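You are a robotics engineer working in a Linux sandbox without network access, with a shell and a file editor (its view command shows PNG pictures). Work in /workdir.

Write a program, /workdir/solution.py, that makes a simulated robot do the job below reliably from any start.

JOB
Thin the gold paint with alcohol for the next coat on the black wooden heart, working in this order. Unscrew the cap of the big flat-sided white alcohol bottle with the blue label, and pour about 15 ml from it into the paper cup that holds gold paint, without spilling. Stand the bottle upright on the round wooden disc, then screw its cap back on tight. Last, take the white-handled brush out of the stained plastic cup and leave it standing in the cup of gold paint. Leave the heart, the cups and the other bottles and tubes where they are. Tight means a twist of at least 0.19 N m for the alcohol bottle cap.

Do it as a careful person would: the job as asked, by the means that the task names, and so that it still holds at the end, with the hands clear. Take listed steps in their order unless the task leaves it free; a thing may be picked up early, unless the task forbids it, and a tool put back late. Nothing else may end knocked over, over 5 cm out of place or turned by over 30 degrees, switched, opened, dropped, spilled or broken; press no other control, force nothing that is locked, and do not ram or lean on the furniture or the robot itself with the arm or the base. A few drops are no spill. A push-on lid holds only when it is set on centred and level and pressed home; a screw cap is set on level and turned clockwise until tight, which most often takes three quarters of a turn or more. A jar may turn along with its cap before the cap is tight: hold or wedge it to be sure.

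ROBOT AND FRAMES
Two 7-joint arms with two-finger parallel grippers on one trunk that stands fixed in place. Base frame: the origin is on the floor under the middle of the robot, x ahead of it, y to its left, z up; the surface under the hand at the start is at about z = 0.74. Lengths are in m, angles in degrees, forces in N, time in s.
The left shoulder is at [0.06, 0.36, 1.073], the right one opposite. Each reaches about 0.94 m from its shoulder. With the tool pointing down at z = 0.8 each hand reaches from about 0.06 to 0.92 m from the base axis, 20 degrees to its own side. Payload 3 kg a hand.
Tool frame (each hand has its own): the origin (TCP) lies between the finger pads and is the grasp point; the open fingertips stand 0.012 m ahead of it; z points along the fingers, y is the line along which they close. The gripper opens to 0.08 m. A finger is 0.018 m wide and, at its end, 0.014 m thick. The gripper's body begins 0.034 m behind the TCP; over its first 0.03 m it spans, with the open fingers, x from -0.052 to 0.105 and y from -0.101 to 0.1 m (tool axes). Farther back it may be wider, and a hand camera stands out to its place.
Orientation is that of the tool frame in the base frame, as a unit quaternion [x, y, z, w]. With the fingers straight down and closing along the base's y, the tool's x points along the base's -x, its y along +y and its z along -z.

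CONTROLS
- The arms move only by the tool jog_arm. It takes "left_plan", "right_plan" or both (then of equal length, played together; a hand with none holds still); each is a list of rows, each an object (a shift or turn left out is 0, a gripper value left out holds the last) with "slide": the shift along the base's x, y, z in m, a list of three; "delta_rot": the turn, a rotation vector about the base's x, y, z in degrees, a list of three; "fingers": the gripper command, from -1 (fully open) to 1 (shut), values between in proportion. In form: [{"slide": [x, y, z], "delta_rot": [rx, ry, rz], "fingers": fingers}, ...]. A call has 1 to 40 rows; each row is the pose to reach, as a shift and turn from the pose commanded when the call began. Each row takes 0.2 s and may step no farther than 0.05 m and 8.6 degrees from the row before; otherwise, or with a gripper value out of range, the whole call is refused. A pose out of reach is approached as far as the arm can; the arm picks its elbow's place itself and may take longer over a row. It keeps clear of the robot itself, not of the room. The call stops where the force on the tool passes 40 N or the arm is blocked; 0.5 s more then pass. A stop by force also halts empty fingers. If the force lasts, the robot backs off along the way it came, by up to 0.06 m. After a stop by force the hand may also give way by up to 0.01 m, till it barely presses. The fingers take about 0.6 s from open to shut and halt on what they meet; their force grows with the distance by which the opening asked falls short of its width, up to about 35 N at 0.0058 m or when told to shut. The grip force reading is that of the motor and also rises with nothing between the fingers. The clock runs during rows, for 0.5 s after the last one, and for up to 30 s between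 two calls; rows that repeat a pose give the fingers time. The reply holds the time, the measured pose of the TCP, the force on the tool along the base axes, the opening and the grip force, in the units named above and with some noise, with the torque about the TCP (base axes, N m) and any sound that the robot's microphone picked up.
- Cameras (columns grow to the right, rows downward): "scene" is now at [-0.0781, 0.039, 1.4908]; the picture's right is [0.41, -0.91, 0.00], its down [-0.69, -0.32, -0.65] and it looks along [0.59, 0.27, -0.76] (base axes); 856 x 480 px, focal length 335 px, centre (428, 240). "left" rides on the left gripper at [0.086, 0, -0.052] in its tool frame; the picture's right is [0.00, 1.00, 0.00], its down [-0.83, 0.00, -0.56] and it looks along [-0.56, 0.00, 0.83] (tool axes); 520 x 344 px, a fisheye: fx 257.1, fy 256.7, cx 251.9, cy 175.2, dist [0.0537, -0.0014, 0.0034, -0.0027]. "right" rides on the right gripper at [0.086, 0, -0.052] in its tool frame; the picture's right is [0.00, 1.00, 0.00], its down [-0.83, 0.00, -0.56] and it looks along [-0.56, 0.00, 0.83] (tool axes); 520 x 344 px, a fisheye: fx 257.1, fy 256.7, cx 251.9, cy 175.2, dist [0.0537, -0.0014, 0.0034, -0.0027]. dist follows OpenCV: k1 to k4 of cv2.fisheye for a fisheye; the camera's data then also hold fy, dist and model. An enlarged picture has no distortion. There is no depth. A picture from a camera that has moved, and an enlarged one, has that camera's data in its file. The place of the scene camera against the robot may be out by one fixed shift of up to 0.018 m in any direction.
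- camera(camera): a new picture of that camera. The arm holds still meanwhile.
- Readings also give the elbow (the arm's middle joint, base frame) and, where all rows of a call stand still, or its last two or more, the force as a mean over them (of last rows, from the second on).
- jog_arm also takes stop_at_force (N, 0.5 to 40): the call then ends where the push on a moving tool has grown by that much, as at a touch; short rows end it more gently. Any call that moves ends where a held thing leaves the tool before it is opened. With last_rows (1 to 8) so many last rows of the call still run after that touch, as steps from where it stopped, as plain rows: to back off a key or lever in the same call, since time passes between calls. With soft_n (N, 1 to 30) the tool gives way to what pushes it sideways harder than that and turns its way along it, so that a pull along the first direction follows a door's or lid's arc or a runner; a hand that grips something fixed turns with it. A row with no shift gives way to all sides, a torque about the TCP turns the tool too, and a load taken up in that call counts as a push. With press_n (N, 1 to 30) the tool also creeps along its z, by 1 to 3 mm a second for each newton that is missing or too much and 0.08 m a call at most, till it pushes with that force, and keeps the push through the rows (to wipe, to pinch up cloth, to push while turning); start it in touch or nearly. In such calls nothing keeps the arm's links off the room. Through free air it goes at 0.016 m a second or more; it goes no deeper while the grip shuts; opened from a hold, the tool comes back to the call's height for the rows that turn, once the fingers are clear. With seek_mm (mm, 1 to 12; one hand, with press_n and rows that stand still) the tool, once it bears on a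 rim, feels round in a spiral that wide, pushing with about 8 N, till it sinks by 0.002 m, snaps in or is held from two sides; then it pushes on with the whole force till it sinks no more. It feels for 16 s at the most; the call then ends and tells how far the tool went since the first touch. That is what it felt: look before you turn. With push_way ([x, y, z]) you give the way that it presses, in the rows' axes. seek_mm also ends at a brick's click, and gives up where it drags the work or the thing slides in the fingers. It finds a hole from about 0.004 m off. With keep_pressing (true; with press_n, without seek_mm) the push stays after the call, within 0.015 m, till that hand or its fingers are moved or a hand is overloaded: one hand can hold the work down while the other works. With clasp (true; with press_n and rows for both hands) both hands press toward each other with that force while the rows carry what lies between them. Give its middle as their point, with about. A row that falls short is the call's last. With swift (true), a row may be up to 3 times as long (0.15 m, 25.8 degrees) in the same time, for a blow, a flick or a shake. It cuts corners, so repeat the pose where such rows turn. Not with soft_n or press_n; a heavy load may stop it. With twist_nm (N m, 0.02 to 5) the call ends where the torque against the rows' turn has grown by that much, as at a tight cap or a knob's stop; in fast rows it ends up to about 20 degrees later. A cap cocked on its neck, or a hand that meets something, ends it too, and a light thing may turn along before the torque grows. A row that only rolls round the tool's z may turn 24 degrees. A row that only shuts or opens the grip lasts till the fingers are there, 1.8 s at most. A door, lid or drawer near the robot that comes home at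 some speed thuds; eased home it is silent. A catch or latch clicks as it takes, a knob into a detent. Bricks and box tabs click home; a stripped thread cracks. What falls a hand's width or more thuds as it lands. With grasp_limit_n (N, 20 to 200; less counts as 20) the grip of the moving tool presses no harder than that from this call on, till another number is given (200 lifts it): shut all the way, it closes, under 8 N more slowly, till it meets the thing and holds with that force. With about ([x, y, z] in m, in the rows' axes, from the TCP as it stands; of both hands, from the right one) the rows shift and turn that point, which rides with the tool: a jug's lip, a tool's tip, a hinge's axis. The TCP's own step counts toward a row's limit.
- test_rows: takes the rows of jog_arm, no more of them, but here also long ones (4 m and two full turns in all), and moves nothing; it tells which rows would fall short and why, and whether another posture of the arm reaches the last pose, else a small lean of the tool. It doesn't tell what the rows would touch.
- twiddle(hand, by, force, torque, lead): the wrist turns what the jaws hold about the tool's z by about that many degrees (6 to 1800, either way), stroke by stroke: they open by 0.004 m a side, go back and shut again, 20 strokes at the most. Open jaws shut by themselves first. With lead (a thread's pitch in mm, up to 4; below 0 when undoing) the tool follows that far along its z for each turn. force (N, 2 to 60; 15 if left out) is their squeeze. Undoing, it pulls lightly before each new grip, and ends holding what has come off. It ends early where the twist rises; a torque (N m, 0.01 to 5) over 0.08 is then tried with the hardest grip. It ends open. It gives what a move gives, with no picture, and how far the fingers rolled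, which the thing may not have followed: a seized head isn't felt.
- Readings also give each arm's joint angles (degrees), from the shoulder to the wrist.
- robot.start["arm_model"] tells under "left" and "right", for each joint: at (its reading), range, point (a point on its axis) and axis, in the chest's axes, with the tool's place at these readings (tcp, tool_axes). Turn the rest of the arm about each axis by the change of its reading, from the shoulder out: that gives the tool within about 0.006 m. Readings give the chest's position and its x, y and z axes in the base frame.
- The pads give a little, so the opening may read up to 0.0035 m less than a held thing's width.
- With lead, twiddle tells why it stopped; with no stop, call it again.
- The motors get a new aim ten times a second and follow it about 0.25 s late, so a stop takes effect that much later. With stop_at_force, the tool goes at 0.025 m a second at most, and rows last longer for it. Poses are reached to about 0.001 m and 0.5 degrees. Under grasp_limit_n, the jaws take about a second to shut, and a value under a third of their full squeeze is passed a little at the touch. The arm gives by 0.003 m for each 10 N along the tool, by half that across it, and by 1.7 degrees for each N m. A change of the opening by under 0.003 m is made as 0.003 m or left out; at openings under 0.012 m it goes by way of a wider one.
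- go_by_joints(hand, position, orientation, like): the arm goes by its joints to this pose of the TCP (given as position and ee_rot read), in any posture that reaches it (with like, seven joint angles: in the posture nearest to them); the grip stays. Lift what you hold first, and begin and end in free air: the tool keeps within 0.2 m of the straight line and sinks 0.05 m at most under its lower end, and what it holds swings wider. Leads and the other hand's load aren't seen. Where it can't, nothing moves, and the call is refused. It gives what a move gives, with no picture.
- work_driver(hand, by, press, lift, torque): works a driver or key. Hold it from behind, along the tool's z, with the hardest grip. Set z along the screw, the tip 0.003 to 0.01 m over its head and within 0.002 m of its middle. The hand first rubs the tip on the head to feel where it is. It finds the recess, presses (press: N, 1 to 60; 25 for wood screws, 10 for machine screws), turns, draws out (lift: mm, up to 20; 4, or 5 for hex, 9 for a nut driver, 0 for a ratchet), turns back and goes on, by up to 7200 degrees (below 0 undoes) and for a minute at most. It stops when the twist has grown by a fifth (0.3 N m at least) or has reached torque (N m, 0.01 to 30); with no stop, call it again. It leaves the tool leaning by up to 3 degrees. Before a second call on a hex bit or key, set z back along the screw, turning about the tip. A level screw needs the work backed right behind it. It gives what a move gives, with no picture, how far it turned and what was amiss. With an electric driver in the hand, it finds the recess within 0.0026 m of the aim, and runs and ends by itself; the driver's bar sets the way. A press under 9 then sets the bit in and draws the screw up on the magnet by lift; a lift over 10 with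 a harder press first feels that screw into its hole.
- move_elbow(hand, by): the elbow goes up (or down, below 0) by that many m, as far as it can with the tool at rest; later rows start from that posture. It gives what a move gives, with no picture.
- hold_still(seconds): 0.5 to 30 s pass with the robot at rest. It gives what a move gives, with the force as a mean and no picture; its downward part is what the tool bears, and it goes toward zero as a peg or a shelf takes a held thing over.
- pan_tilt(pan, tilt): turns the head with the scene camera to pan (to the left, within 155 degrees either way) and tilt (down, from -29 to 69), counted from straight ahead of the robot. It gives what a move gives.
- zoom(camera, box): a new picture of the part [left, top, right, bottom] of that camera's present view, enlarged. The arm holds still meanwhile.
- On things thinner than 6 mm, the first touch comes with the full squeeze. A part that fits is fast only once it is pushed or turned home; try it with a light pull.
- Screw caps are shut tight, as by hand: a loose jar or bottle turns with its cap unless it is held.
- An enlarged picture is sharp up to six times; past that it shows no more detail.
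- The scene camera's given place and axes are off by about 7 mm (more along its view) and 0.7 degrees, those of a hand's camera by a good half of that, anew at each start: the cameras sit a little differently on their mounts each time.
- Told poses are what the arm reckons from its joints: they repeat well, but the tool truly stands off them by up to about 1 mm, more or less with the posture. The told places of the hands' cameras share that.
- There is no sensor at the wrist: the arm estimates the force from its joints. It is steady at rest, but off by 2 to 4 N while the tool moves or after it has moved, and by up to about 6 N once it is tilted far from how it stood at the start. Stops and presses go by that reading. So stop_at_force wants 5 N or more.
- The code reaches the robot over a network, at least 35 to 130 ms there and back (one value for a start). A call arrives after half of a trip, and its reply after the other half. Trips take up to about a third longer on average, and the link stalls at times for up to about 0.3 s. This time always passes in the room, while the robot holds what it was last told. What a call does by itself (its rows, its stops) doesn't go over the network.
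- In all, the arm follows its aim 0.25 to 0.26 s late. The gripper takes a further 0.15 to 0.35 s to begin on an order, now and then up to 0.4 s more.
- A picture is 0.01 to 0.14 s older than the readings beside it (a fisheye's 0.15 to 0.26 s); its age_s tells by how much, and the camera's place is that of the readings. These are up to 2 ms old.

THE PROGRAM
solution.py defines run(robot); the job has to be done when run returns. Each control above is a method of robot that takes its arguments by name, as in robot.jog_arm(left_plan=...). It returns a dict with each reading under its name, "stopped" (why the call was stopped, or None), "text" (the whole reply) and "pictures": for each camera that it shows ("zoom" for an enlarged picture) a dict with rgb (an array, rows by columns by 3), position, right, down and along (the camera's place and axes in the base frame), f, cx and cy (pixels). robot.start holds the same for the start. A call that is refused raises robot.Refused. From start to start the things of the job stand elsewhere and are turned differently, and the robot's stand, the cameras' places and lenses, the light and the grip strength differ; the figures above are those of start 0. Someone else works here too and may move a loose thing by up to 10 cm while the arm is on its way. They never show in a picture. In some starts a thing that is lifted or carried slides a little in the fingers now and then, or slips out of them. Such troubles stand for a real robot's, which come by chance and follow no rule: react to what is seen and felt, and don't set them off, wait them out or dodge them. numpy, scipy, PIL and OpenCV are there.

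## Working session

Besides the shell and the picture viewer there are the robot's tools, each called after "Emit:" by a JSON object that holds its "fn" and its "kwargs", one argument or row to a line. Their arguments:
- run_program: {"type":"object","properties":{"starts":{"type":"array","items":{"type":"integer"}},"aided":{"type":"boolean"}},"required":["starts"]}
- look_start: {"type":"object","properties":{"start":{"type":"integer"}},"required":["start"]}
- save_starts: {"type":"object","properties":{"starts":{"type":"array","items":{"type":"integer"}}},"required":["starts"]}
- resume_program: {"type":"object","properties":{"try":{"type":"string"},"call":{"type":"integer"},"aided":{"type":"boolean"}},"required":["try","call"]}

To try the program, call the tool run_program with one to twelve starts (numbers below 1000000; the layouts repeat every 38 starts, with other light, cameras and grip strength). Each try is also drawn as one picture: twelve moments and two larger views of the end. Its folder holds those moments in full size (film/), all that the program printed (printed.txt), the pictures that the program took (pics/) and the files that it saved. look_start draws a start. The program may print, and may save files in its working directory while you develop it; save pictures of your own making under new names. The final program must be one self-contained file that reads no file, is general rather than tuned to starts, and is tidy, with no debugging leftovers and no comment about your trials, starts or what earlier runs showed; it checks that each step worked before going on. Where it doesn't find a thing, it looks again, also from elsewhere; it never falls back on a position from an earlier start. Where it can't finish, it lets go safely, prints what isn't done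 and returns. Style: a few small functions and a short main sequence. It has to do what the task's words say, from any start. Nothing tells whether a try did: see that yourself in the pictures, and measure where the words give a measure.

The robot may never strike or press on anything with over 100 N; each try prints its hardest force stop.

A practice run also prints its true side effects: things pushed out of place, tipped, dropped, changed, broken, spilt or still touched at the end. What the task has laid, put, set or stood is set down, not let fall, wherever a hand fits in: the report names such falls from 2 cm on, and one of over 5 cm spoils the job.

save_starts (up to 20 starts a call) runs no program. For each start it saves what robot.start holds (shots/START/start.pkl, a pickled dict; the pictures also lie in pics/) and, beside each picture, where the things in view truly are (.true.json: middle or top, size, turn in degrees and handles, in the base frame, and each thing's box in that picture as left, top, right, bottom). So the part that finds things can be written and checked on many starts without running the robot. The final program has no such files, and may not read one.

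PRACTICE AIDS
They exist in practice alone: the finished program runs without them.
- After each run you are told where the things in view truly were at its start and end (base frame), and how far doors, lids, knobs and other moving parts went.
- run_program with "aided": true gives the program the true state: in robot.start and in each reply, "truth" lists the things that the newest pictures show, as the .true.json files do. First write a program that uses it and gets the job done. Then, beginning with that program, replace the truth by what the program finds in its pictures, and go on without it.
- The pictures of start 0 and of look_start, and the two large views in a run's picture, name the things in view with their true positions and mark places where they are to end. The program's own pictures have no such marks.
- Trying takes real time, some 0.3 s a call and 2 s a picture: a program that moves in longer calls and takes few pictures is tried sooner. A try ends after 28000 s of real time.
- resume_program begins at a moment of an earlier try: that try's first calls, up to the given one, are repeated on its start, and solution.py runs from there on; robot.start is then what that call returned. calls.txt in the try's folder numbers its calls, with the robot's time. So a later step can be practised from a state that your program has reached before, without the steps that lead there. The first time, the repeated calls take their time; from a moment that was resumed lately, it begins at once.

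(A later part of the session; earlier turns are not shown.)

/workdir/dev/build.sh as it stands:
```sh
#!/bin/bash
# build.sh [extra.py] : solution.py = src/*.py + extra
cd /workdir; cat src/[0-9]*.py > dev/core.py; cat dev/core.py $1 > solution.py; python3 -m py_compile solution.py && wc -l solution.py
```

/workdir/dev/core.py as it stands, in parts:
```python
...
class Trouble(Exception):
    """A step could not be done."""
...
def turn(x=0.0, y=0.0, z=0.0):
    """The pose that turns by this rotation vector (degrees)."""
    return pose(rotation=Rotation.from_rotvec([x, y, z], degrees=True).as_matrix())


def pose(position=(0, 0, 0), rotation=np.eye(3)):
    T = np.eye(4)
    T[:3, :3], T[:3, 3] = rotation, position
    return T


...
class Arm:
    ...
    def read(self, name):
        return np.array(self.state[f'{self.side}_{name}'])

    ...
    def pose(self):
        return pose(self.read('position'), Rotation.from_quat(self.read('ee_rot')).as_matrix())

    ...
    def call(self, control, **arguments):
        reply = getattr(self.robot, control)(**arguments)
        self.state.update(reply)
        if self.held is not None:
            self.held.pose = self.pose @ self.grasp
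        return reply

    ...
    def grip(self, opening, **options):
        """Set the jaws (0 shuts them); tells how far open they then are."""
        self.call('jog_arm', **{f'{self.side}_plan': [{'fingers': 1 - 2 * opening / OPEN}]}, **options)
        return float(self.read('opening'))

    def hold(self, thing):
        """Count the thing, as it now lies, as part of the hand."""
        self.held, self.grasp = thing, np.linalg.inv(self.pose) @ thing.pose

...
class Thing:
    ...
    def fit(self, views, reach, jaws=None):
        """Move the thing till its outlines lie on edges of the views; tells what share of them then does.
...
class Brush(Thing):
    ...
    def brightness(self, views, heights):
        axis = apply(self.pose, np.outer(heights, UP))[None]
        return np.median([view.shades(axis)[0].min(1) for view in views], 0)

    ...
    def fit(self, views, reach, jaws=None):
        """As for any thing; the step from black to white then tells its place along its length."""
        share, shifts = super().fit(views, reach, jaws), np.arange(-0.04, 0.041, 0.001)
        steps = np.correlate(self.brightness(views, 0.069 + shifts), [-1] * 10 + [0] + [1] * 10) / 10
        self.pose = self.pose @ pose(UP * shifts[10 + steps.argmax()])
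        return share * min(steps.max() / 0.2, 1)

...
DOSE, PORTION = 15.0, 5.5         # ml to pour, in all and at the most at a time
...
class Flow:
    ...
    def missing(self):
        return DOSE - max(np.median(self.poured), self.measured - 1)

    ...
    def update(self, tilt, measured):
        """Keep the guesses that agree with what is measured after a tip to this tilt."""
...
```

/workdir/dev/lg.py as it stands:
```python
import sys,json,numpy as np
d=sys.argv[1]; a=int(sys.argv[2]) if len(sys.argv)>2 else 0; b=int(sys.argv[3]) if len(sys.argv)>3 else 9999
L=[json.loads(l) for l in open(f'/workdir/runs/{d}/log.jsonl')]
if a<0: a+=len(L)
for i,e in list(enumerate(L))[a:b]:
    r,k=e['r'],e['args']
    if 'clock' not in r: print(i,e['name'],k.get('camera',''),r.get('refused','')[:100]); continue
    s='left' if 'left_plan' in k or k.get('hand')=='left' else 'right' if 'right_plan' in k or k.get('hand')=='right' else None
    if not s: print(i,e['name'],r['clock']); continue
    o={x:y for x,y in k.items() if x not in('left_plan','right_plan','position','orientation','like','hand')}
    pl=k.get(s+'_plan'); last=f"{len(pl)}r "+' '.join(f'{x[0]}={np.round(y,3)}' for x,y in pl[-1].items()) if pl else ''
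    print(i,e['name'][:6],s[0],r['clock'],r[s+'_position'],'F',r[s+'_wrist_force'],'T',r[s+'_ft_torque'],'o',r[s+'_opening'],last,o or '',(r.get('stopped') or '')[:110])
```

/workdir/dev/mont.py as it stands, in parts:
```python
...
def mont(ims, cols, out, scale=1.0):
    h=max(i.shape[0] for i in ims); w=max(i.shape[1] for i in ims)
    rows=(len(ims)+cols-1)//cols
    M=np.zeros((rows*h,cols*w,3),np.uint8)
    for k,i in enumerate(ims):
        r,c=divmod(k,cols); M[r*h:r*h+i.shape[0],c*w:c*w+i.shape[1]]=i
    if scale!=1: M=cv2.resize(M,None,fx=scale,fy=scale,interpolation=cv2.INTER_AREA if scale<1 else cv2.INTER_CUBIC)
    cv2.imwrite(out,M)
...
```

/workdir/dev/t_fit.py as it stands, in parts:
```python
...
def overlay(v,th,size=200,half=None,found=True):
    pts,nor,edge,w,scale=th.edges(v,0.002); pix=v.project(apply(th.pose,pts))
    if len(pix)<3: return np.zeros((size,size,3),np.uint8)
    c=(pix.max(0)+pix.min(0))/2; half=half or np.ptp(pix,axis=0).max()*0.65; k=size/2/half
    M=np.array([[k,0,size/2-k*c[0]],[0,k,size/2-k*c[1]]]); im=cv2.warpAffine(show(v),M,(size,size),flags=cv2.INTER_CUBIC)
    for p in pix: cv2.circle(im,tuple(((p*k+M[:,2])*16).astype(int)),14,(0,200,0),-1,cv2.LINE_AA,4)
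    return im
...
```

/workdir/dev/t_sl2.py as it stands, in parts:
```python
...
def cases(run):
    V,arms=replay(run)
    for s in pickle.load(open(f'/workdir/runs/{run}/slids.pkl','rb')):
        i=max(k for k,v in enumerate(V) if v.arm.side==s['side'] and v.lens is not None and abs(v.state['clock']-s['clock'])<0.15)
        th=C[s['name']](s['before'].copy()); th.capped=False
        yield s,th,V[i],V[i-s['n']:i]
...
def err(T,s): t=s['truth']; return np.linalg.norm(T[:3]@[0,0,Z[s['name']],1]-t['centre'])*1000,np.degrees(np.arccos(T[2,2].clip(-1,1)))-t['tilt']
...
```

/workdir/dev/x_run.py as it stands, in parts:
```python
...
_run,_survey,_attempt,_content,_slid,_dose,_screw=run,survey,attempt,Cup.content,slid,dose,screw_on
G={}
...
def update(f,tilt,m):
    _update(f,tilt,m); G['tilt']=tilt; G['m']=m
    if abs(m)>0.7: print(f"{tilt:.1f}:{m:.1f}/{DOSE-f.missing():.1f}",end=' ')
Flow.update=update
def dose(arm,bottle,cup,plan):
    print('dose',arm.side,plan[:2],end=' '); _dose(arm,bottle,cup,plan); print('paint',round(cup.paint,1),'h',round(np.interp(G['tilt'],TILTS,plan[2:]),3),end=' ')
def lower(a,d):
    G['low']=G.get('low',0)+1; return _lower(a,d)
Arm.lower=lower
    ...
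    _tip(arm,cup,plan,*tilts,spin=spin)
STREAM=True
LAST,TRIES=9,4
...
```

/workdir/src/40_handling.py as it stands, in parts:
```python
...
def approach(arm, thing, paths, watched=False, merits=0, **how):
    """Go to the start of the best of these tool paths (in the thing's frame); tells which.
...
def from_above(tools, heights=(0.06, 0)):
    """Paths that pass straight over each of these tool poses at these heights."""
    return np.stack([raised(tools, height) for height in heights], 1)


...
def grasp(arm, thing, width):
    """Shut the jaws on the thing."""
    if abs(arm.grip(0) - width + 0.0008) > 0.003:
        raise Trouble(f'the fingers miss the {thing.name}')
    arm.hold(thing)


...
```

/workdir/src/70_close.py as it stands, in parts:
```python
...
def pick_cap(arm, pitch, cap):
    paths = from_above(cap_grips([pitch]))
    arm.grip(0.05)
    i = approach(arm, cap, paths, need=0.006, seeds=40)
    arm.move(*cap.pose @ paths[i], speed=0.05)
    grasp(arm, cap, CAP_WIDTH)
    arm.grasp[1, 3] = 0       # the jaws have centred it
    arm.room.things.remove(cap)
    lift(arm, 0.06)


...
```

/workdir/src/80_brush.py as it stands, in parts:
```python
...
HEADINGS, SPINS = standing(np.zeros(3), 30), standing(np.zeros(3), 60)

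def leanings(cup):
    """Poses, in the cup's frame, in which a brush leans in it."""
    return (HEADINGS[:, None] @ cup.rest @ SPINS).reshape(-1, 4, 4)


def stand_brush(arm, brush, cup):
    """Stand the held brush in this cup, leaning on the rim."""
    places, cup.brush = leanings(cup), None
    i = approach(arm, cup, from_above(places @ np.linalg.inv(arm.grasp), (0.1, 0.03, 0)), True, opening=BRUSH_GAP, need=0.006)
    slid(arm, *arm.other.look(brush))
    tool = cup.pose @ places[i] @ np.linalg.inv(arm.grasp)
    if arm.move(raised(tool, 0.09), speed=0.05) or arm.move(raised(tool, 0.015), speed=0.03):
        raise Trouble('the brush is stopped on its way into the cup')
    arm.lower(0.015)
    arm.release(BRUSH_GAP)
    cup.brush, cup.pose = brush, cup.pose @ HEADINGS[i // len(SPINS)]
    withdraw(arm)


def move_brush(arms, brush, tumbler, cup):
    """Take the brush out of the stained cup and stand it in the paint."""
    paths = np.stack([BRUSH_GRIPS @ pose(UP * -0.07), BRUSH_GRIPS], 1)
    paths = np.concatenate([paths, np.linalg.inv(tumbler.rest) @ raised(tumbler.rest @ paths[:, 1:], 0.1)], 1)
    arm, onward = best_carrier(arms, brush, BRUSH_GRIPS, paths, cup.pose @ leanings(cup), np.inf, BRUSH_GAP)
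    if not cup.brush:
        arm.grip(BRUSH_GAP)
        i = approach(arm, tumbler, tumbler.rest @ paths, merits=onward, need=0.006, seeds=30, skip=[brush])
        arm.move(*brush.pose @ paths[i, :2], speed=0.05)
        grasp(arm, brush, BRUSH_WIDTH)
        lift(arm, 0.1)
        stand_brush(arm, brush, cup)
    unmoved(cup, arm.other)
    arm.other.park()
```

View /tmp/m.png

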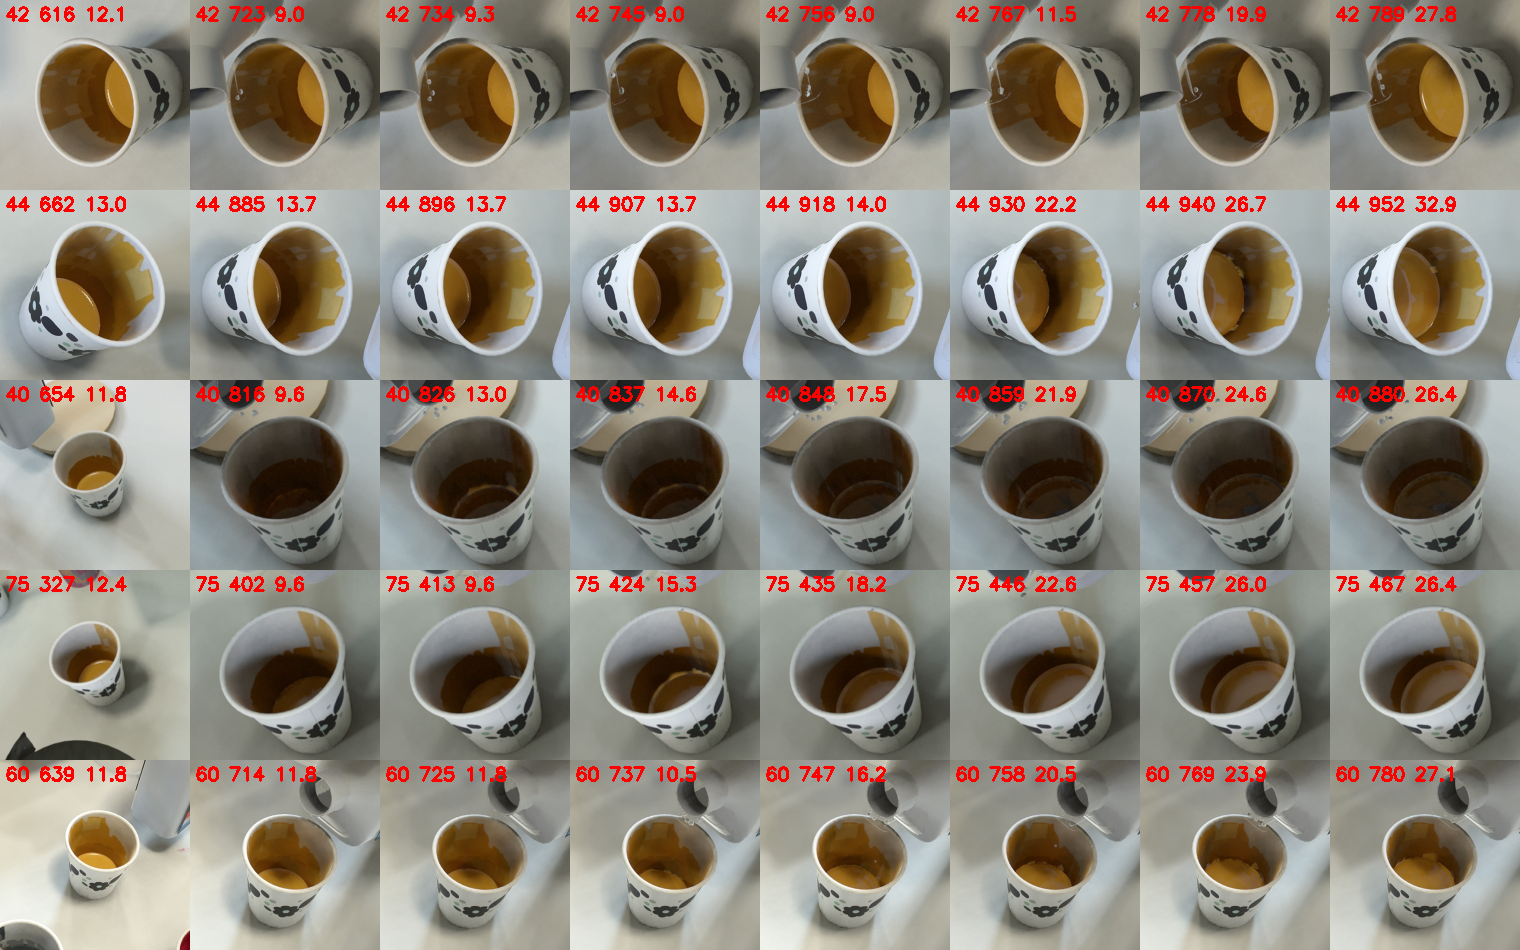

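```bash
cd /workdir; cat > dev/t_sl4.py <<'E'
from t_sl2 import *
ims=[]
for run in sys.argv[1:]:
    for s,th,own,vs in cases(run):
        if s['name']=='brush' and not np.allclose(s['before'],s['after']):
            for T in(s['before'],s['after']):
                th.pose=T; ims+=[overlay(v,th,300) for v in(own,*vs)]
                print(run,np.round(th.brightness([own,*vs],np.arange(0.03,0.12,0.005)),2))
            th.pose=s['before']; print(run,round(th.fit([own,*vs],0.003,own.tool),2),err(th.pose,s),end=' '); th.pose=s['after']; print(round(th.fit([own,*vs],0.003,own.tool),2),err(th.pose,s))
mont(ims,6,'/tmp/m.png')
E
/tmp/py t_sl4.py 034_start42 034_start112 033_start112 | sed 's/np.float64//g'; cat > dev/t_tr.py <<'E'
import sys,json
L=[json.loads(l) for l in open(f'/workdir/runs/{sys.argv[1]}/log.jsonl')]; last=None; c=0
for i,e in enumerate(L):
    c=e['r'].get('clock',c)
    for t in e['r'].get('truth') or []:
        if t['name']==sys.argv[2] and (t['centre'],t['tilt'])!=last: last=(t['centre'],t['tilt']); print(i,c,t['centre'],t['yaw'],t['tilt'])
E
python3 dev/t_tr.py 034_start40 'gold paint cup'; python3 dev/t_tr.py 034_start40 'alcohol bottle cap'; python3 dev/lg.py 034_start40 -22 | cut -c1-220; python3 dev/lg.py 034_start75 0 | grep -B3 -A3 "limit at\|passed" | cut -c1-260 | tail -12
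```

```text
034_start42 [0.54 0.43 0.3  0.16 0.13 0.11 0.11 0.11 0.53 0.48 0.52 0.54 0.52 0.51 0.46 0.46 0.45 0.34]
034_start42 [0.57 0.43 0.18 0.18 0.16 0.18 0.17 0.14 0.75 0.8  0.78 0.83 0.85 0.83 0.81 0.79 0.71 0.57]
034_start42 0.2 ((3.516616527475533), (-1.8590897208837234)) 0.37 ((9.289735630215365), (2.9502051826367364))
034_start112 [0.45 0.49 0.45 0.15 0.15 0.15 0.15 0.16 0.78 0.91 0.9  0.86 0.83 0.8  0.77 0.78 0.71 0.46]
034_start112 [0.43 0.45 0.41 0.19 0.15 0.14 0.15 0.14 0.68 0.88 0.88 0.86 0.82 0.81 0.77 0.76 0.71 0.63]
034_start112 0.51 ((1.441737520775636), (0.07058966495501906)) 0.62 ((2.793329333194874), (-0.04058503546330883))
033_start112 [0.86 0.85 0.92 0.96 0.63 0.36 0.38 0.43 0.44 0.58 1.16 1.15 1.09 1.1  0.   0.   0.   0.  ]
033_start112 [0.85 0.93 0.93 0.34 0.36 0.44 0.41 0.45 1.08 1.15 1.14 1.1  1.1  0.   0.   0.   0.   0.  ]
033_start112 0.37 ((3.433842239209166), (-0.20570937543830325)) 0.47 ((4.985744650652652), (-0.3689352923354221))
0 0.0 [0.436, 0.094, 0.768] -33.0 0
686 1178.5 [0.442, 0.093, 0.768] -32.0 0
59 67.7 [0.931, 0.199, 0.902] 1.0 0
231 350.8 [0.93, 0.198, 0.902] 1.0 0
232 352.1 [0.93, 0.198, 0.917] 1.0 0
233 355.1 [0.93, 0.198, 1.101] 1.0 0
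234 358.1 [0.451, -0.257, 1.023] -22.0 0
235 359.4 [0.341, -0.215, 0.962] -21.0 0
236 360.6 [0.341, -0.217, 0.942] -20.0 0
237 365.8 [0.342, -0.216, 0.902] -20.0 0
239 368.2 [0.342, -0.215, 0.902] -20.0 0
259 404.9 [0.342, -0.216, 0.902] -20.0 0
271 423.9 [0.342, -0.216, 0.903] 59.0 0
279 438.6 [0.343, -0.216, 0.904] 139.0 0
280 439.6 [0.342, -0.216, 0.903] 139.0 0
282 443.9 [0.342, -0.215, 0.903] 139.0 0
283 446.1 [0.342, -0.215, 0.904] 179.0 1
284 447.0 [0.342, -0.216, 0.904] 179.0 0
290 458.6 [0.342, -0.215, 0.904] -141.0 0
291 460.8 [0.342, -0.216, 0.904] -102.0 0
294 466.1 [0.342, -0.215, 0.905] -102.0 1
296 469.3 [0.342, -0.216, 0.905] -62.0 0
298 473.4 [0.342, -0.215, 0.905] -62.0 0
301 479.2 [0.342, -0.216, 0.905] -22.0 0
302 480.9 [0.342, -0.215, 0.905] -22.0 0
303 483.2 [0.342, -0.216, 0.905] 18.0 0
306 488.4 [0.343, -0.215, 0.906] 18.0 1
307 490.6 [0.342, -0.215, 0.906] 58.0 1
308 491.8 [0.342, -0.215, 0.906] 58.0 0
309 494.2 [0.342, -0.216, 0.906] 58.0 0
310 495.8 [0.342, -0.215, 0.906] 58.0 1
311 497.9 [0.342, -0.215, 0.906] 98.0 0
315 505.4 [0.342, -0.216, 0.906] 138.0 1
316 506.6 [0.342, -0.216, 0.906] 138.0 0
318 510.6 [0.342, -0.215, 0.906] 139.0 0
320 515.6 [0.342, -0.215, 0.926] 179.0 0
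321 517.0 [0.342, -0.215, 0.941] 179.0 0
322 517.8 [0.342, -0.215, 0.957] 179.0 0
330 549.2 [0.38, -0.222, 0.95] -148.0 21
331 550.5 [0.42, -0.23, 0.939] -107.0 35
332 552.0 [0.466, -0.239, 0.912] -44.0 39
333 553.9 [0.397, -0.319, 0.755] 51.0 35
334 555.5 [0.408, -0.332, 0.747] 37.0 0
561 962.1 [0.409, -0.331, 0.748] 37.0 0
562 963.5 [0.409, -0.332, 0.763] 37.0 0
563 964.7 [0.409, -0.331, 0.807] 37.0 1
564 966.6 [0.641, 0.039, 1.011] 66.0 5
565 969.8 [0.402, 0.553, 1.193] 120.0 5
566 970.8 [0.326, 0.583, 1.214] 130.0 2
567 971.8 [0.326, 0.583, 1.214] 130.0 3
568 973.9 [0.327, 0.583, 1.214] 130.0 3
571 980.8 [0.509, 0.255, 1.112] 84.0 2
572 983.3 [0.402, -0.006, 0.976] 57.0 2
586 996.3 [0.402, -0.006, 0.924] 57.0 3
587 997.1 [0.401, -0.007, 0.922] 57.0 3
588 999.5 [0.401, -0.007, 0.912] 57.0 1
592 1007.5 [0.401, -0.007, 0.912] 17.0 0
594 1011.6 [0.401, -0.007, 0.912] 17.0 1
595 1016.0 [0.401, -0.007, 0.911] -23.0 0
600 1026.9 [0.403, -0.008, 0.912] -63.0 2
602 1031.0 [0.402, -0.008, 0.912] -62.0 2
603 1035.1 [0.4, -0.008, 0.911] -103.0 2
604 1037.1 [0.402, -0.008, 0.911] -103.0 2
606 1040.7 [0.401, -0.008, 0.911] -103.0 2
607 1044.5 [0.4, -0.008, 0.911] -143.0 2
608 1045.7 [0.402, -0.008, 0.911] -143.0 2
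611 1054.1 [0.401, -0.008, 0.911] 177.0 2
612 1055.3 [0.402, -0.008, 0.911] 177.0 2
615 1063.0 [0.401, -0.008, 0.91] 137.0 1
616 1064.1 [0.402, -0.009, 0.911] 137.0 3
619 1072.2 [0.4, -0.01, 0.91] 97.0 3
620 1073.4 [0.4, -0.007, 0.91] 99.0 1
622 1077.3 [0.4, -0.006, 0.91] 100.0 1
623 1078.8 [0.401, -0.006, 0.91] 92.0 1
627 1087.4 [0.401, -0.006, 0.909] 52.0 1
628 1088.6 [0.401, -0.005, 0.909] 52.0 1
630 1092.5 [0.401, -0.005, 0.909] 52.0 0
631 1096.7 [0.401, -0.006, 0.909] 12.0 0
632 1097.7 [0.401, -0.005, 0.909] 12.0 0
635 1104.8 [0.401, -0.005, 0.908] -15.0 0
641 1112.7 [0.402, -0.005, 0.908] -22.0 0
642 1113.9 [0.401, -0.005, 0.908] -22.0 1
643 1114.9 [0.401, -0.005, 0.908] -24.0 0
644 1116.1 [0.402, -0.005, 0.908] -24.0 0
646 1118.8 [0.403, -0.005, 0.908] -25.0 0
684 jog_ar l 1175.1 [0.4877, 0.0943, 0.8728] F [-2.0, 1.8, 2.0] T [-0.22, -0.43, -0.08] o 0.0054 13r s=[-0.    -0.    -0.075] d=[ 0.146 -0.184  0.106]  
685 jog_ar l 1177.3 [0.4885, 0.094, 0.8593] F [0.1, -0.9, 3.3] T [-0.01, -0.01, -0.23] o 0.0054 8r s=[ 0.     0.    -0.015] d=[0. 0. 0.] {'stop_at_force': 6} 
686 jog_ar l 1178.5 [0.4879, 0.0948, 0.8584] F [-0.4, -1.6, 1.0] T [0.13, -0.19, -0.28] o 0.0345 1r f=0.15  
687 jog_ar l 1180.3 [0.5077, 0.0941, 0.9227] F [-0.6, -1.1, -0.3] T [0.02, -0.11, -0.33] o 0.0345 6r s=[ 0.02  -0.     0.065] d=[0. 0. 0.]  
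688 go_by_ l 1181.6 [0.5423, 0.2081, 1.0103] F [-1.0, 0.2, 0.3] T [-0.03, -0.02, -0.16] o 0.0345   
689 go_by_ l 1184.6 [0.4086, 0.5336, 1.1916] F [0.7, -1.1, 1.9] T [0.11, 0.12, -0.18] o 0.0345   
690 go_by_ l 1186.5 [0.3269, 0.5828, 1.2217] F [0.3, 0.1, 0.1] T [0.23, 0.16, -0.19] o 0.0345   
691 hold_still 1187.6
692 camera right 
693 zoom right 
694 go_by_ r 1190.9 [0.5285, -0.0175, 0.9696] F [-0.8, 0.3, 0.5] T [-0.34, 0.2, -0.15] o 0.0756   
695 hold_still 1191.9
696 camera right 
697 go_by_ r 1193.7 [0.48, 0.0773, 1.0155] F [-2.0, 0.5, -0.1] T [-0.14, -0.34, -0.11] o 0.0756   
698 hold_still 1194.8
699 camera right 
700 go_by_ r 1197.2 [0.4368, 0.1414, 1.0143] F [-1.7, 0.5, -0.2] T [-0.08, -0.36, -0.11] o 0.0756   
701 hold_still 1198.2
702 camera right 
703 go_by_ r 1203.2 [0.5291, -0.3163, 1.1309] F [-2.5, 1.1, 1.6] T [-0.02, -0.32, -0.03] o 0.0756   
704 go_by_ r 1205.4 [0.3938, -0.4652, 1.2192] F [-1.7, 0.6, 1.6] T [-0.12, -0.2, -0.12] o 0.0756   
705 go_by_ r 1207.0 [0.3902, -0.4668, 1.221] F [-0.9, 0.0, 1.3] T [-0.08, -0.15, -0.05] o 0.0756   
402 jog_ar r 723.2 [0.9522, -0.2209, 0.9137] F [0.7, 1.1, 0.7] T [-0.04, -0.09, -0.14] o 0.0422 9r s=[ 0.002 -0.002  0.004] d=[-0.272 -0.572 40.156]  
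403 jog_ar r 724.9 [0.9525, -0.2218, 0.9127] F [0.7, 0.4, 0.5] T [-0.1, -0.09, -0.05] o 0.0282 1r f=1.0  
404 jog_ar r 727.0 [0.9538, -0.2216, 0.9123] F [-5.0, 1.0, 29.6] T [-0.16, 0.02, 0.0] o 0.0282 8r s=[0. 0. 0.] d=[0. 0. 0.] {'press_n': 30, 'push_way': [0, 0, -1]} 
405 jog_ar r 731.0 [0.9553, -0.2167, 0.9122] F [-1.1, -0.5, 4.7] T [0.1, 0.0, 0.15] o 0.0282 16r s=[-0.001  0.003  0.   ] d=[  0.144   0.879 -39.9  ] {'twist_nm': 0.3, 'press_n': 30, 'push_way': [0, 0, -1]} stopped in row 16 (right hand): the force on the tool
406 jog_ar r 733.2 [0.9553, -0.2169, 0.9122] F [-0.6, -0.5, 3.8] T [0.09, -0.07, 0.12] o 0.0282 8r s=[0. 0. 0.] d=[0. 0. 0.] {'press_n': 4, 'push_way': [0, 0, -1]} 
407 jog_ar r 734.2 [0.9555, -0.2172, 0.9091] F [-0.2, -0.8, 0.4] T [0.15, 0.09, 0.18] o 0.0422 1r f=-0.05  
408 hold_still 735.2
```

View /tmp/m.png

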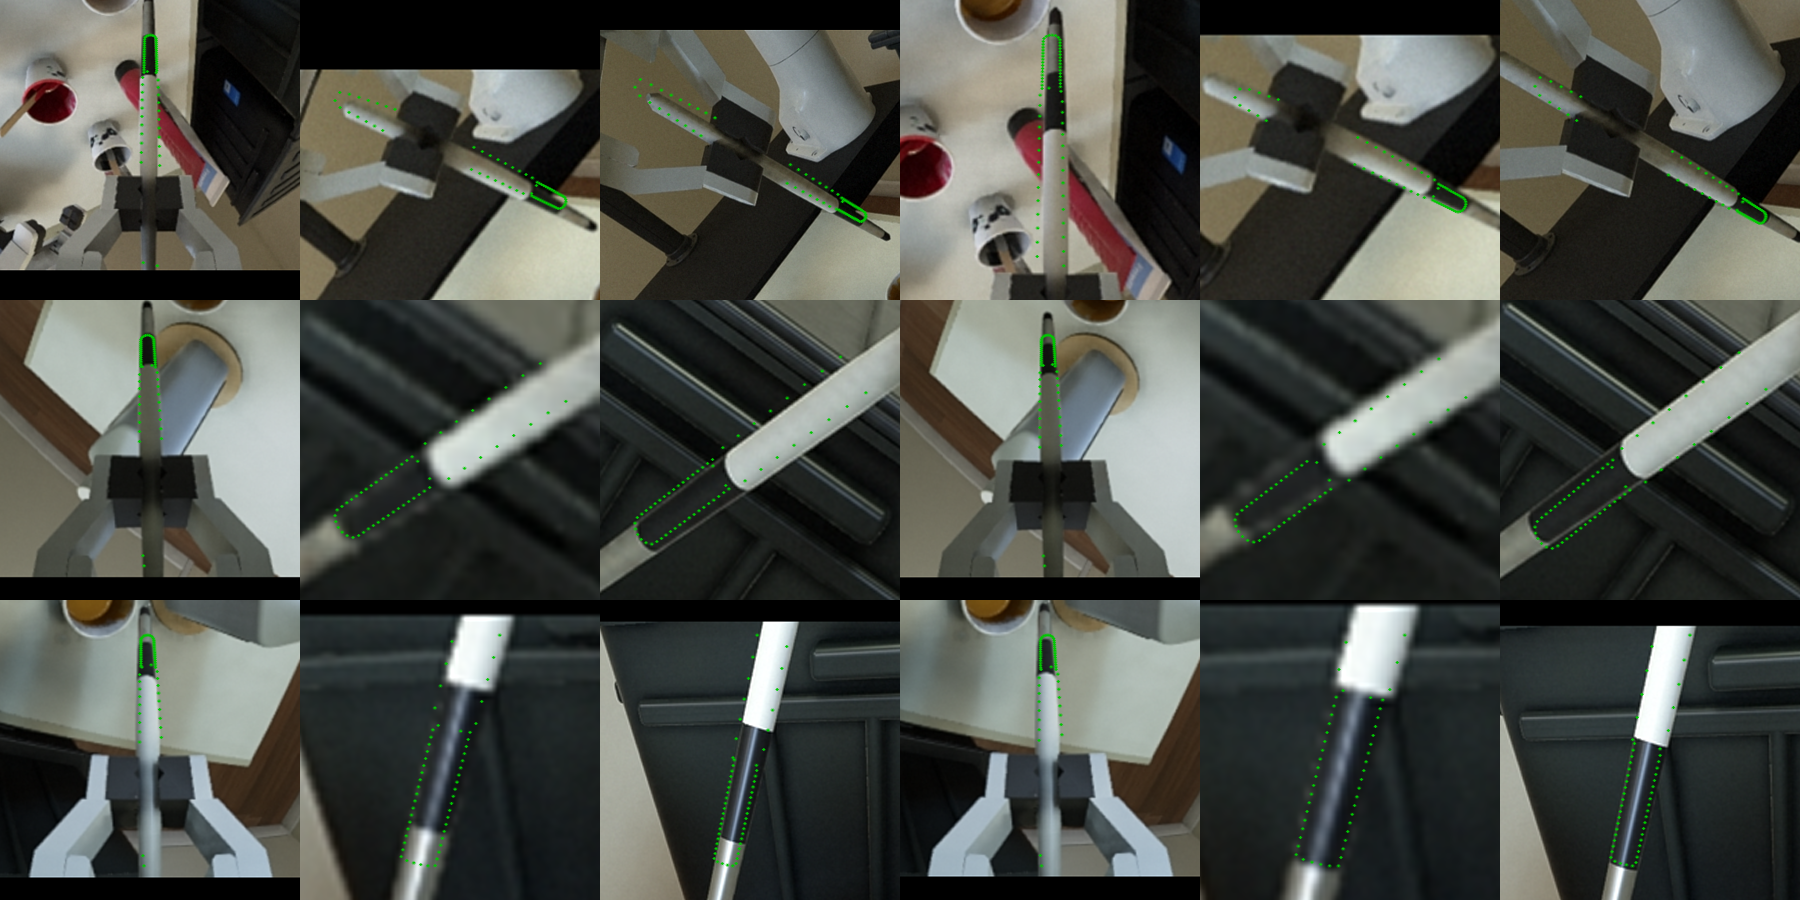

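```bash
cd /workdir; python3 - <<'E'
import sys; sys.path.insert(0,'/tmp'); from sub import *
sub('40_handling.py','''    """Shut the jaws on the thing."""
    if abs(arm.grip(0) - width + 0.0008) > 0.003:
        raise Trouble(f'the fingers miss the {thing.name}')
    arm.hold(thing)
''','''    """Shut the jaws on the thing; they bring its axis to the middle between them."""
    if abs(arm.grip(0) - width + 0.0008) > 0.003:
        raise Trouble(f'the fingers miss the {thing.name}')
    arm.hold(thing)
    axis = arm.grasp[:3, 2]
    arm.grasp = turn(*np.degrees(np.cross(axis, axis * [1, 0, 1]))) @ arm.grasp
    arm.grasp[1, 3] = 0
''')
sub('70_close.py',"    arm.grasp[1, 3] = 0       # the jaws have centred it\n","")
sub('80_brush.py','''

def leanings(cup):
    """Poses, in the cup's frame, in which a brush leans in it."""
    return (HEADINGS[:, None] @ cup.rest @ SPINS).reshape(-1, 4, 4)
''','''# Poses, in a cup's frame, in which the brush stands on the bottom, just short of leaning on the rim.
LEANINGS = (HEADINGS[:, None] @ pose([-0.01, 0, 0.004]) @ turn(y=25) @ SPINS).reshape(-1, 4, 4)
''')
sub('80_brush.py','''    places, cup.brush = leanings(cup), None
    i = approach(arm, cup, from_above(places @''','''    cup.brush = None
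    i = approach(arm, cup, from_above(LEANINGS @''')
sub('80_brush.py',"cup.pose @ places[i]","cup.pose @ LEANINGS[i]")
sub('80_brush.py',"cup.pose @ leanings(cup)","cup.pose @ LEANINGS")
E
cat > dev/t_mv.py <<'E'
import sys,json,glob,numpy as np
for f in sorted(glob.glob('/workdir/runs/0[23]*/log.jsonl')):
    L=[json.loads(l) for l in open(f)]; last={}; c=0; out=[]
    for i,e in enumerate(L):
        r=e['r']; c=r.get('clock',c)
        for t in r.get('truth') or []:
            n=t['name']; p=np.array(t['centre'])
            if n in('gold paint cup','round blank','stained cup','alcohol bottle','alcohol bottle cap','art brush','painted heart','red paint cup','silver paint cup'):
                if n in last and np.linalg.norm(p-last[n][0])>0.012 and abs(p[2]-last[n][0][2])<0.002 and last[n][1]>0.13 and p[2]<0.83: out.append((n,c,(p-last[n][0]).round(3).tolist()))
                d=min([np.linalg.norm(np.array(r[s+'_position'])-p) for s in('left','right') if s+'_position' in r],default=last.get(n,(0,1))[1]); last[n]=(p,d)
    if out: print(f.split('/')[-2],out[:4])
E
python3 dev/t_mv.py
```

```text
026_start43 [('art brush', 316.6, [0.004, -0.019, 0.0]), ('stained cup', 341.5, [0.022, -0.013, 0.0])]
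026_start47 [('alcohol bottle', 258.0, [0.017, -0.003, 0.001])]
```

```bash
cd /workdir; cat > dev/t_mv.py <<'E'
import sys,json,glob,numpy as np
for f in sorted(glob.glob('/workdir/runs/0[23]*/log.jsonl')):
    L=[json.loads(l) for l in open(f)]; last={}; c=0; out=[]; st={}
    for i,e in enumerate(L):
        r=e['r']; c=r.get('clock',c); st.update(r)
        for t in r.get('truth') or []:
            n=t['name']; p=np.array(t['centre'])
            if n=='portion cup' or 'flip' in n: continue
            d=min(np.linalg.norm(np.array(st[s+'_position'])-p) for s in('left','right'))
            held=min(st['left_opening'],st['right_opening'])<0.056
            if n in last and np.linalg.norm(p-last[n][0])>0.012 and abs(p[2]-last[n][0][2])<0.002 and t.get('foot_top_z',[1])[0]<0.748 and not(n.startswith('alcohol bottle') and c-last[n][2]>40): out.append((n,c,last[n][2],round(d,2),(p-last[n][0]).round(3).tolist()))
            last[n]=(p,d,c)
    if out: print(f.split('/')[-2],out[:4])
E
python3 dev/t_mv.py | sed 's/np.float64//g'
```

```text
026_start43 [('art brush', 316.6, 315.1, (0.37), [0.004, -0.019, 0.0]), ('silver stir stick', 316.6, 315.1, (0.32), [-0.01, 0.007, -0.001]), ('stained cup', 341.5, 59.7, (0.44), [0.022, -0.013, 0.0])]
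026_start47 [('alcohol bottle', 258.0, 256.6, (0.1), [0.017, -0.003, 0.001])]
026_start51 [('alcohol bottle', 351.0, 347.3, (0.02), [0.013, 0.012, -0.001])]
026_start55 [('clean paper cup', 43.6, 43.6, (0.4), [-0.01, 0.085, 0.0]), ('clean paper cup', 74.8, 74.8, (0.44), [0.01, -0.085, 0.0]), ('clean paper cup', 227.2, 227.2, (0.33), [-0.01, 0.085, 0.0]), ('clean paper cup', 228.3, 227.2, (0.27), [0.01, -0.085, 0.0])]
026_start61 [('storage tote', 789.2, 572.1, (0.42), [0.405, 0.0, 0.0])]
032_start41 [('clean paper cup', 9.0, 9.0, (0.41), [-0.01, 0.085, 0.0]), ('clean paper cup', 262.8, 262.8, (0.32), [0.01, -0.085, 0.0]), ('clean stick', 262.8, 262.8, (0.33), [0.0, 0.023, 0.0]), ('clean paper cup', 575.2, 575.2, (0.45), [-0.01, 0.085, 0.0])]
032_start64 [('clean paper cup', 8.0, 8.0, (0.41), [-0.01, 0.085, 0.0]), ('clean paper cup', 46.4, 8.0, (0.41), [0.01, -0.085, 0.0]), ('clean paper cup', 80.8, 46.4, (0.41), [-0.01, 0.085, 0.0]), ('clean paper cup', 80.8, 80.8, (0.42), [0.01, -0.085, 0.0])]
032_start74 [('clean paper cup', 223.7, 7.7, (0.32), [-0.01, 0.085, 0.0]), ('clean paper cup', 223.7, 223.7, (0.33), [0.01, -0.085, 0.0]), ('clean paper cup', 225.5, 223.7, (0.41), [-0.01, 0.085, 0.0]), ('clean paper cup', 225.5, 225.5, (0.44), [0.01, -0.085, 0.0])]
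032_start75 [('clean paper cup', 9.7, 7.8, (0.44), [-0.01, 0.085, 0.0]), ('clean paper cup', 9.7, 9.7, (0.45), [0.01, -0.085, 0.0]), ('clean paper cup', 264.0, 264.0, (0.31), [-0.01, 0.085, 0.0]), ('clean paper cup', 265.8, 265.8, (0.39), [0.01, -0.085, 0.0])]
033_start112 [('clean paper cup', 141.3, 141.3, (0.43), [-0.01, 0.085, 0.0]), ('clean paper cup', 143.3, 143.3, (0.43), [0.01, -0.085, 0.0]), ('clean paper cup', 144.8, 143.3, (0.42), [-0.01, 0.085, 0.0]), ('clean stick', 144.8, 144.8, (0.44), [0.0, 0.023, 0.0])]
033_start113 [('clean paper cup', 4.0, 4.0, (0.39), [-0.01, 0.085, 0.0]), ('clean paper cup', 118.6, 4.0, (0.44), [0.01, -0.085, 0.0]), ('clean paper cup', 128.1, 125.7, (0.44), [-0.01, 0.085, 0.0]), ('clean paper cup', 128.1, 128.1, (0.45), [0.01, -0.085, 0.0])]
033_start88 [('clean paper cup', 46.5, 46.5, (0.44), [0.01, -0.085, 0.0]), ('clean paper cup', 47.6, 46.5, (0.41), [-0.01, 0.085, 0.0]), ('clean paper cup', 47.6, 47.6, (0.44), [0.01, -0.085, 0.0]), ('clean paper cup', 47.6, 47.6, (0.41), [-0.01, 0.085, 0.0])]
034_start112 [('clean paper cup', 6.7, 6.7, (0.44), [-0.01, 0.085, 0.0]), ('clean paper cup', 168.5, 6.7, (0.33), [0.01, -0.085, 0.0]), ('clean paper cup', 169.6, 169.6, (0.33), [-0.01, 0.085, 0.0]), ('clean paper cup', 170.7, 169.6, (0.25), [0.01, -0.085, 0.0])]
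034_start40 [('clean paper cup', 41.2, 41.2, (0.45), [0.01, -0.085, 0.0]), ('clean paper cup', 42.2, 41.2, (0.4), [-0.01, 0.085, 0.0]), ('clean paper cup', 42.2, 42.2, (0.43), [0.01, -0.085, 0.0]), ('clean paper cup', 43.3, 42.2, (0.4), [-0.01, 0.085, 0.0])]
034_start75 [('clean paper cup', 75.4, 75.4, (0.38), [-0.01, 0.085, 0.0]), ('clean paper cup', 78.0, 75.4, (0.43), [0.01, -0.085, 0.0]), ('clean paper cup', 78.0, 78.0, (0.43), [-0.01, 0.085, 0.0]), ('clean paper cup', 84.1, 78.0, (0.35), [0.01, -0.085, 0.0])]
```

```bash
cd /workdir; python3 - <<'E'
import sys,json,glob,numpy as np
for f in sorted(glob.glob('/workdir/runs/0[123]*/log.jsonl')):
    L=[json.loads(l) for l in open(f)]; P={}; done=set()
    for e in L:
        r=e['r']
        for t in r.get('truth') or []:
            if t['name'] in('alcohol bottle',) : P.setdefault(t['name'],[]).append((r.get('clock'),t['centre']))
        if 'left_opening' in r and min(r['left_opening'],r['right_opening'])<0.035: break
    for n,v in P.items():
        d=np.linalg.norm(np.array(v[0][1])-v[-1][1])
        print(f.split('/')[-2][:3]+'_'+f.split('start')[-1].split('/')[0],round(d,3),end='; ')
E
python3 dev/lg.py 026_start47 0 | awk '$4>245 && $4<265' | cut -c1-200; cat runs/026_start47/printed.txt
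```

```text
010_13 0.0; 014_51 0.0; 015_51 0.001; 016_51 0.0; 017_51 0.001; 017_55 0.0; 018_43 0.0; 018_51 0.001; 019_43 0.001; 019_51 0.001; 019_55 0.0; 020_51 0.0; 021_51 0.0; 023_55 0.0; 026_43 0.0; 026_46 0.001; 026_47 0.0; 026_51 0.0; 026_55 0.0; 026_61 0.0; 032_41 0.0; 032_47 0.0; 032_61 0.0; 032_64 0.0; 032_74 0.0; 032_75 0.0; 033_103 0.001; 033_112 0.0; 033_113 0.0; 033_77 0.001; 033_88 0.0; 033_98 0.0; 034_112 0.0; 034_40 0.0; 034_42 0.0; 034_44 0.0; 034_60 0.0; 034_75 0.0; 95 jog_ar l 248.1 [0.3256, 0.5836, 1.2213] F [0.5, 1.1, 0.4] T [-0.05, 0.13, 0.14] o 0.0799 1r f=-1.0  
96 go_by_ l 249.6 [0.346, 0.4982, 1.2306] F [0.2, 0.7, 0.0] T [0.0, 0.4, 0.15] o 0.0799   
97 go_by_ l 250.9 [0.3628, 0.4824, 1.2029] F [1.8, 1.5, -1.0] T [0.0, 0.53, 0.3] o 0.0799   
98 go_by_ l 252.4 [0.4116, 0.4708, 1.1345] F [2.6, 1.8, 0.8] T [-0.17, 0.9, 0.53] o 0.0799   
99 go_by_ l 253.7 [0.4705, 0.418, 1.085] F [2.0, 2.6, 1.7] T [-0.03, 0.96, 0.53] o 0.0799   
100 go_by_ l 255.2 [0.5429, 0.2089, 0.9961] F [-0.2, 1.8, 3.3] T [-0.25, 0.91, 0.48] o 0.0799   
101 go_by_ l 256.6 [0.4771, 0.0066, 0.9285] F [-1.6, 1.2, 3.8] T [-0.07, 0.72, 0.33] o 0.0799   
102 go_by_ l 258.0 [0.3229, -0.1133, 0.8777] F [-2.8, -0.2, 3.0] T [-0.08, 0.17, 0.23] o 0.0799   stopped (left hand): the force on the tool passed its limit at 44 N (the readings are from after the s
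104 jog_ar r 260.4 [0.3258, -0.5832, 1.2211] F [-1.4, -0.3, -0.7] T [0.15, 0.02, 0.14] o 0.0795 1r f=-1.0  
105 jog_ar l 261.1 [0.3237, -0.1126, 0.878] F [-2.8, 0.4, 3.0] T [-0.1, 0.29, 0.31] o 0.0799 1r f=-1.0  
106 go_by_ l 263.4 [0.4574, 0.1025, 0.9834] F [0.3, -0.1, 4.2] T [-0.22, 0.72, 0.54] o 0.0799   
[1 t=8] [2 t=226]   stopped: go_by_joints stopped (left hand): the force on the tool passed its limit at 44 N (the readings are from after the stop); the commanded pose is now the measured one
< pour take_up take approach travel head_for follow t=258> Trouble: the left arm was stopped on its way: stopped (left hand): the force on the tool passed its limit at 44 N (the readings are from after the stop); the commanded pose is now the measured one.
slid alcoh 4 t=440 err 2>1 tilt 1; dose left [320. -35.] 85.2: 8.9 8.9; 84.8: 10.0 9.6; 86.9: 19.6 19.6; paint 14.0 h 0.062 [3 t=610] [4 t=669]   stopped: jog_arm stopped in row 1 (right hand): it sank and bears again, or is held from two sides; the commanded pose is now the measured one
screwed 120 one < close_bottle t=810> Trouble: the cap sat crooked.
< close_bottle pick_cap approach travel t=894> Trouble: the right arm finds no clear way.
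< close_bottle capping_plan t=897> Trouble: no hand reaches both the cap and the bottle.
< close_bottle capping_plan t=904> Trouble: no hand reaches both the cap and the bottle.
Not done: screw the cap on; stand the brush in the gold paint
```

```bash
cd /workdir; python3 - <<'E'
s=open('/workdir/dev/x_run.py').read()
s=s.replace("STREAM=True","STREAM=False")
s=s.replace("""    if abs(m)>0.7: print(f"{tilt:.1f}:{m:.1f}/{DOSE-f.missing():.1f}",end=' ')
""","""    if abs(m)>0.7: print(f"{tilt:.1f}:{m:.1f}/{DOSE-f.missing():.1f}",end=' ')
    if m>1.5 or (m<-1.5 and not G.get('neg')):
        G['neg']=m<0 or G.get('neg'); cup=G['things'][2]; out=[]
        for s in (3,3,4,6): G['arms'][0].call('hold_still',seconds=s); out.append(round(float(_content(cup,G['view'])-cup.paint),1))
        print(out,end=' ')
""")
s=s.replace("STREAM=False","""STREAM=False
_pour=pour
def pour(arms,bottle,cup,disc):
    _pour(arms,bottle,cup,disc); out=[]
    for s in (1,8): arms[0].call('hold_still',seconds=s); out.append(round(float(_content(cup,G['view'])-cup.paint),1))
    print('final',out,end=' ')""")
open('/workdir/dev/x_run.py','w').write(s)
E
dev/build.sh dev/x_run.py; python3 -c "import solution"
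```

```text
1891 solution.py
```

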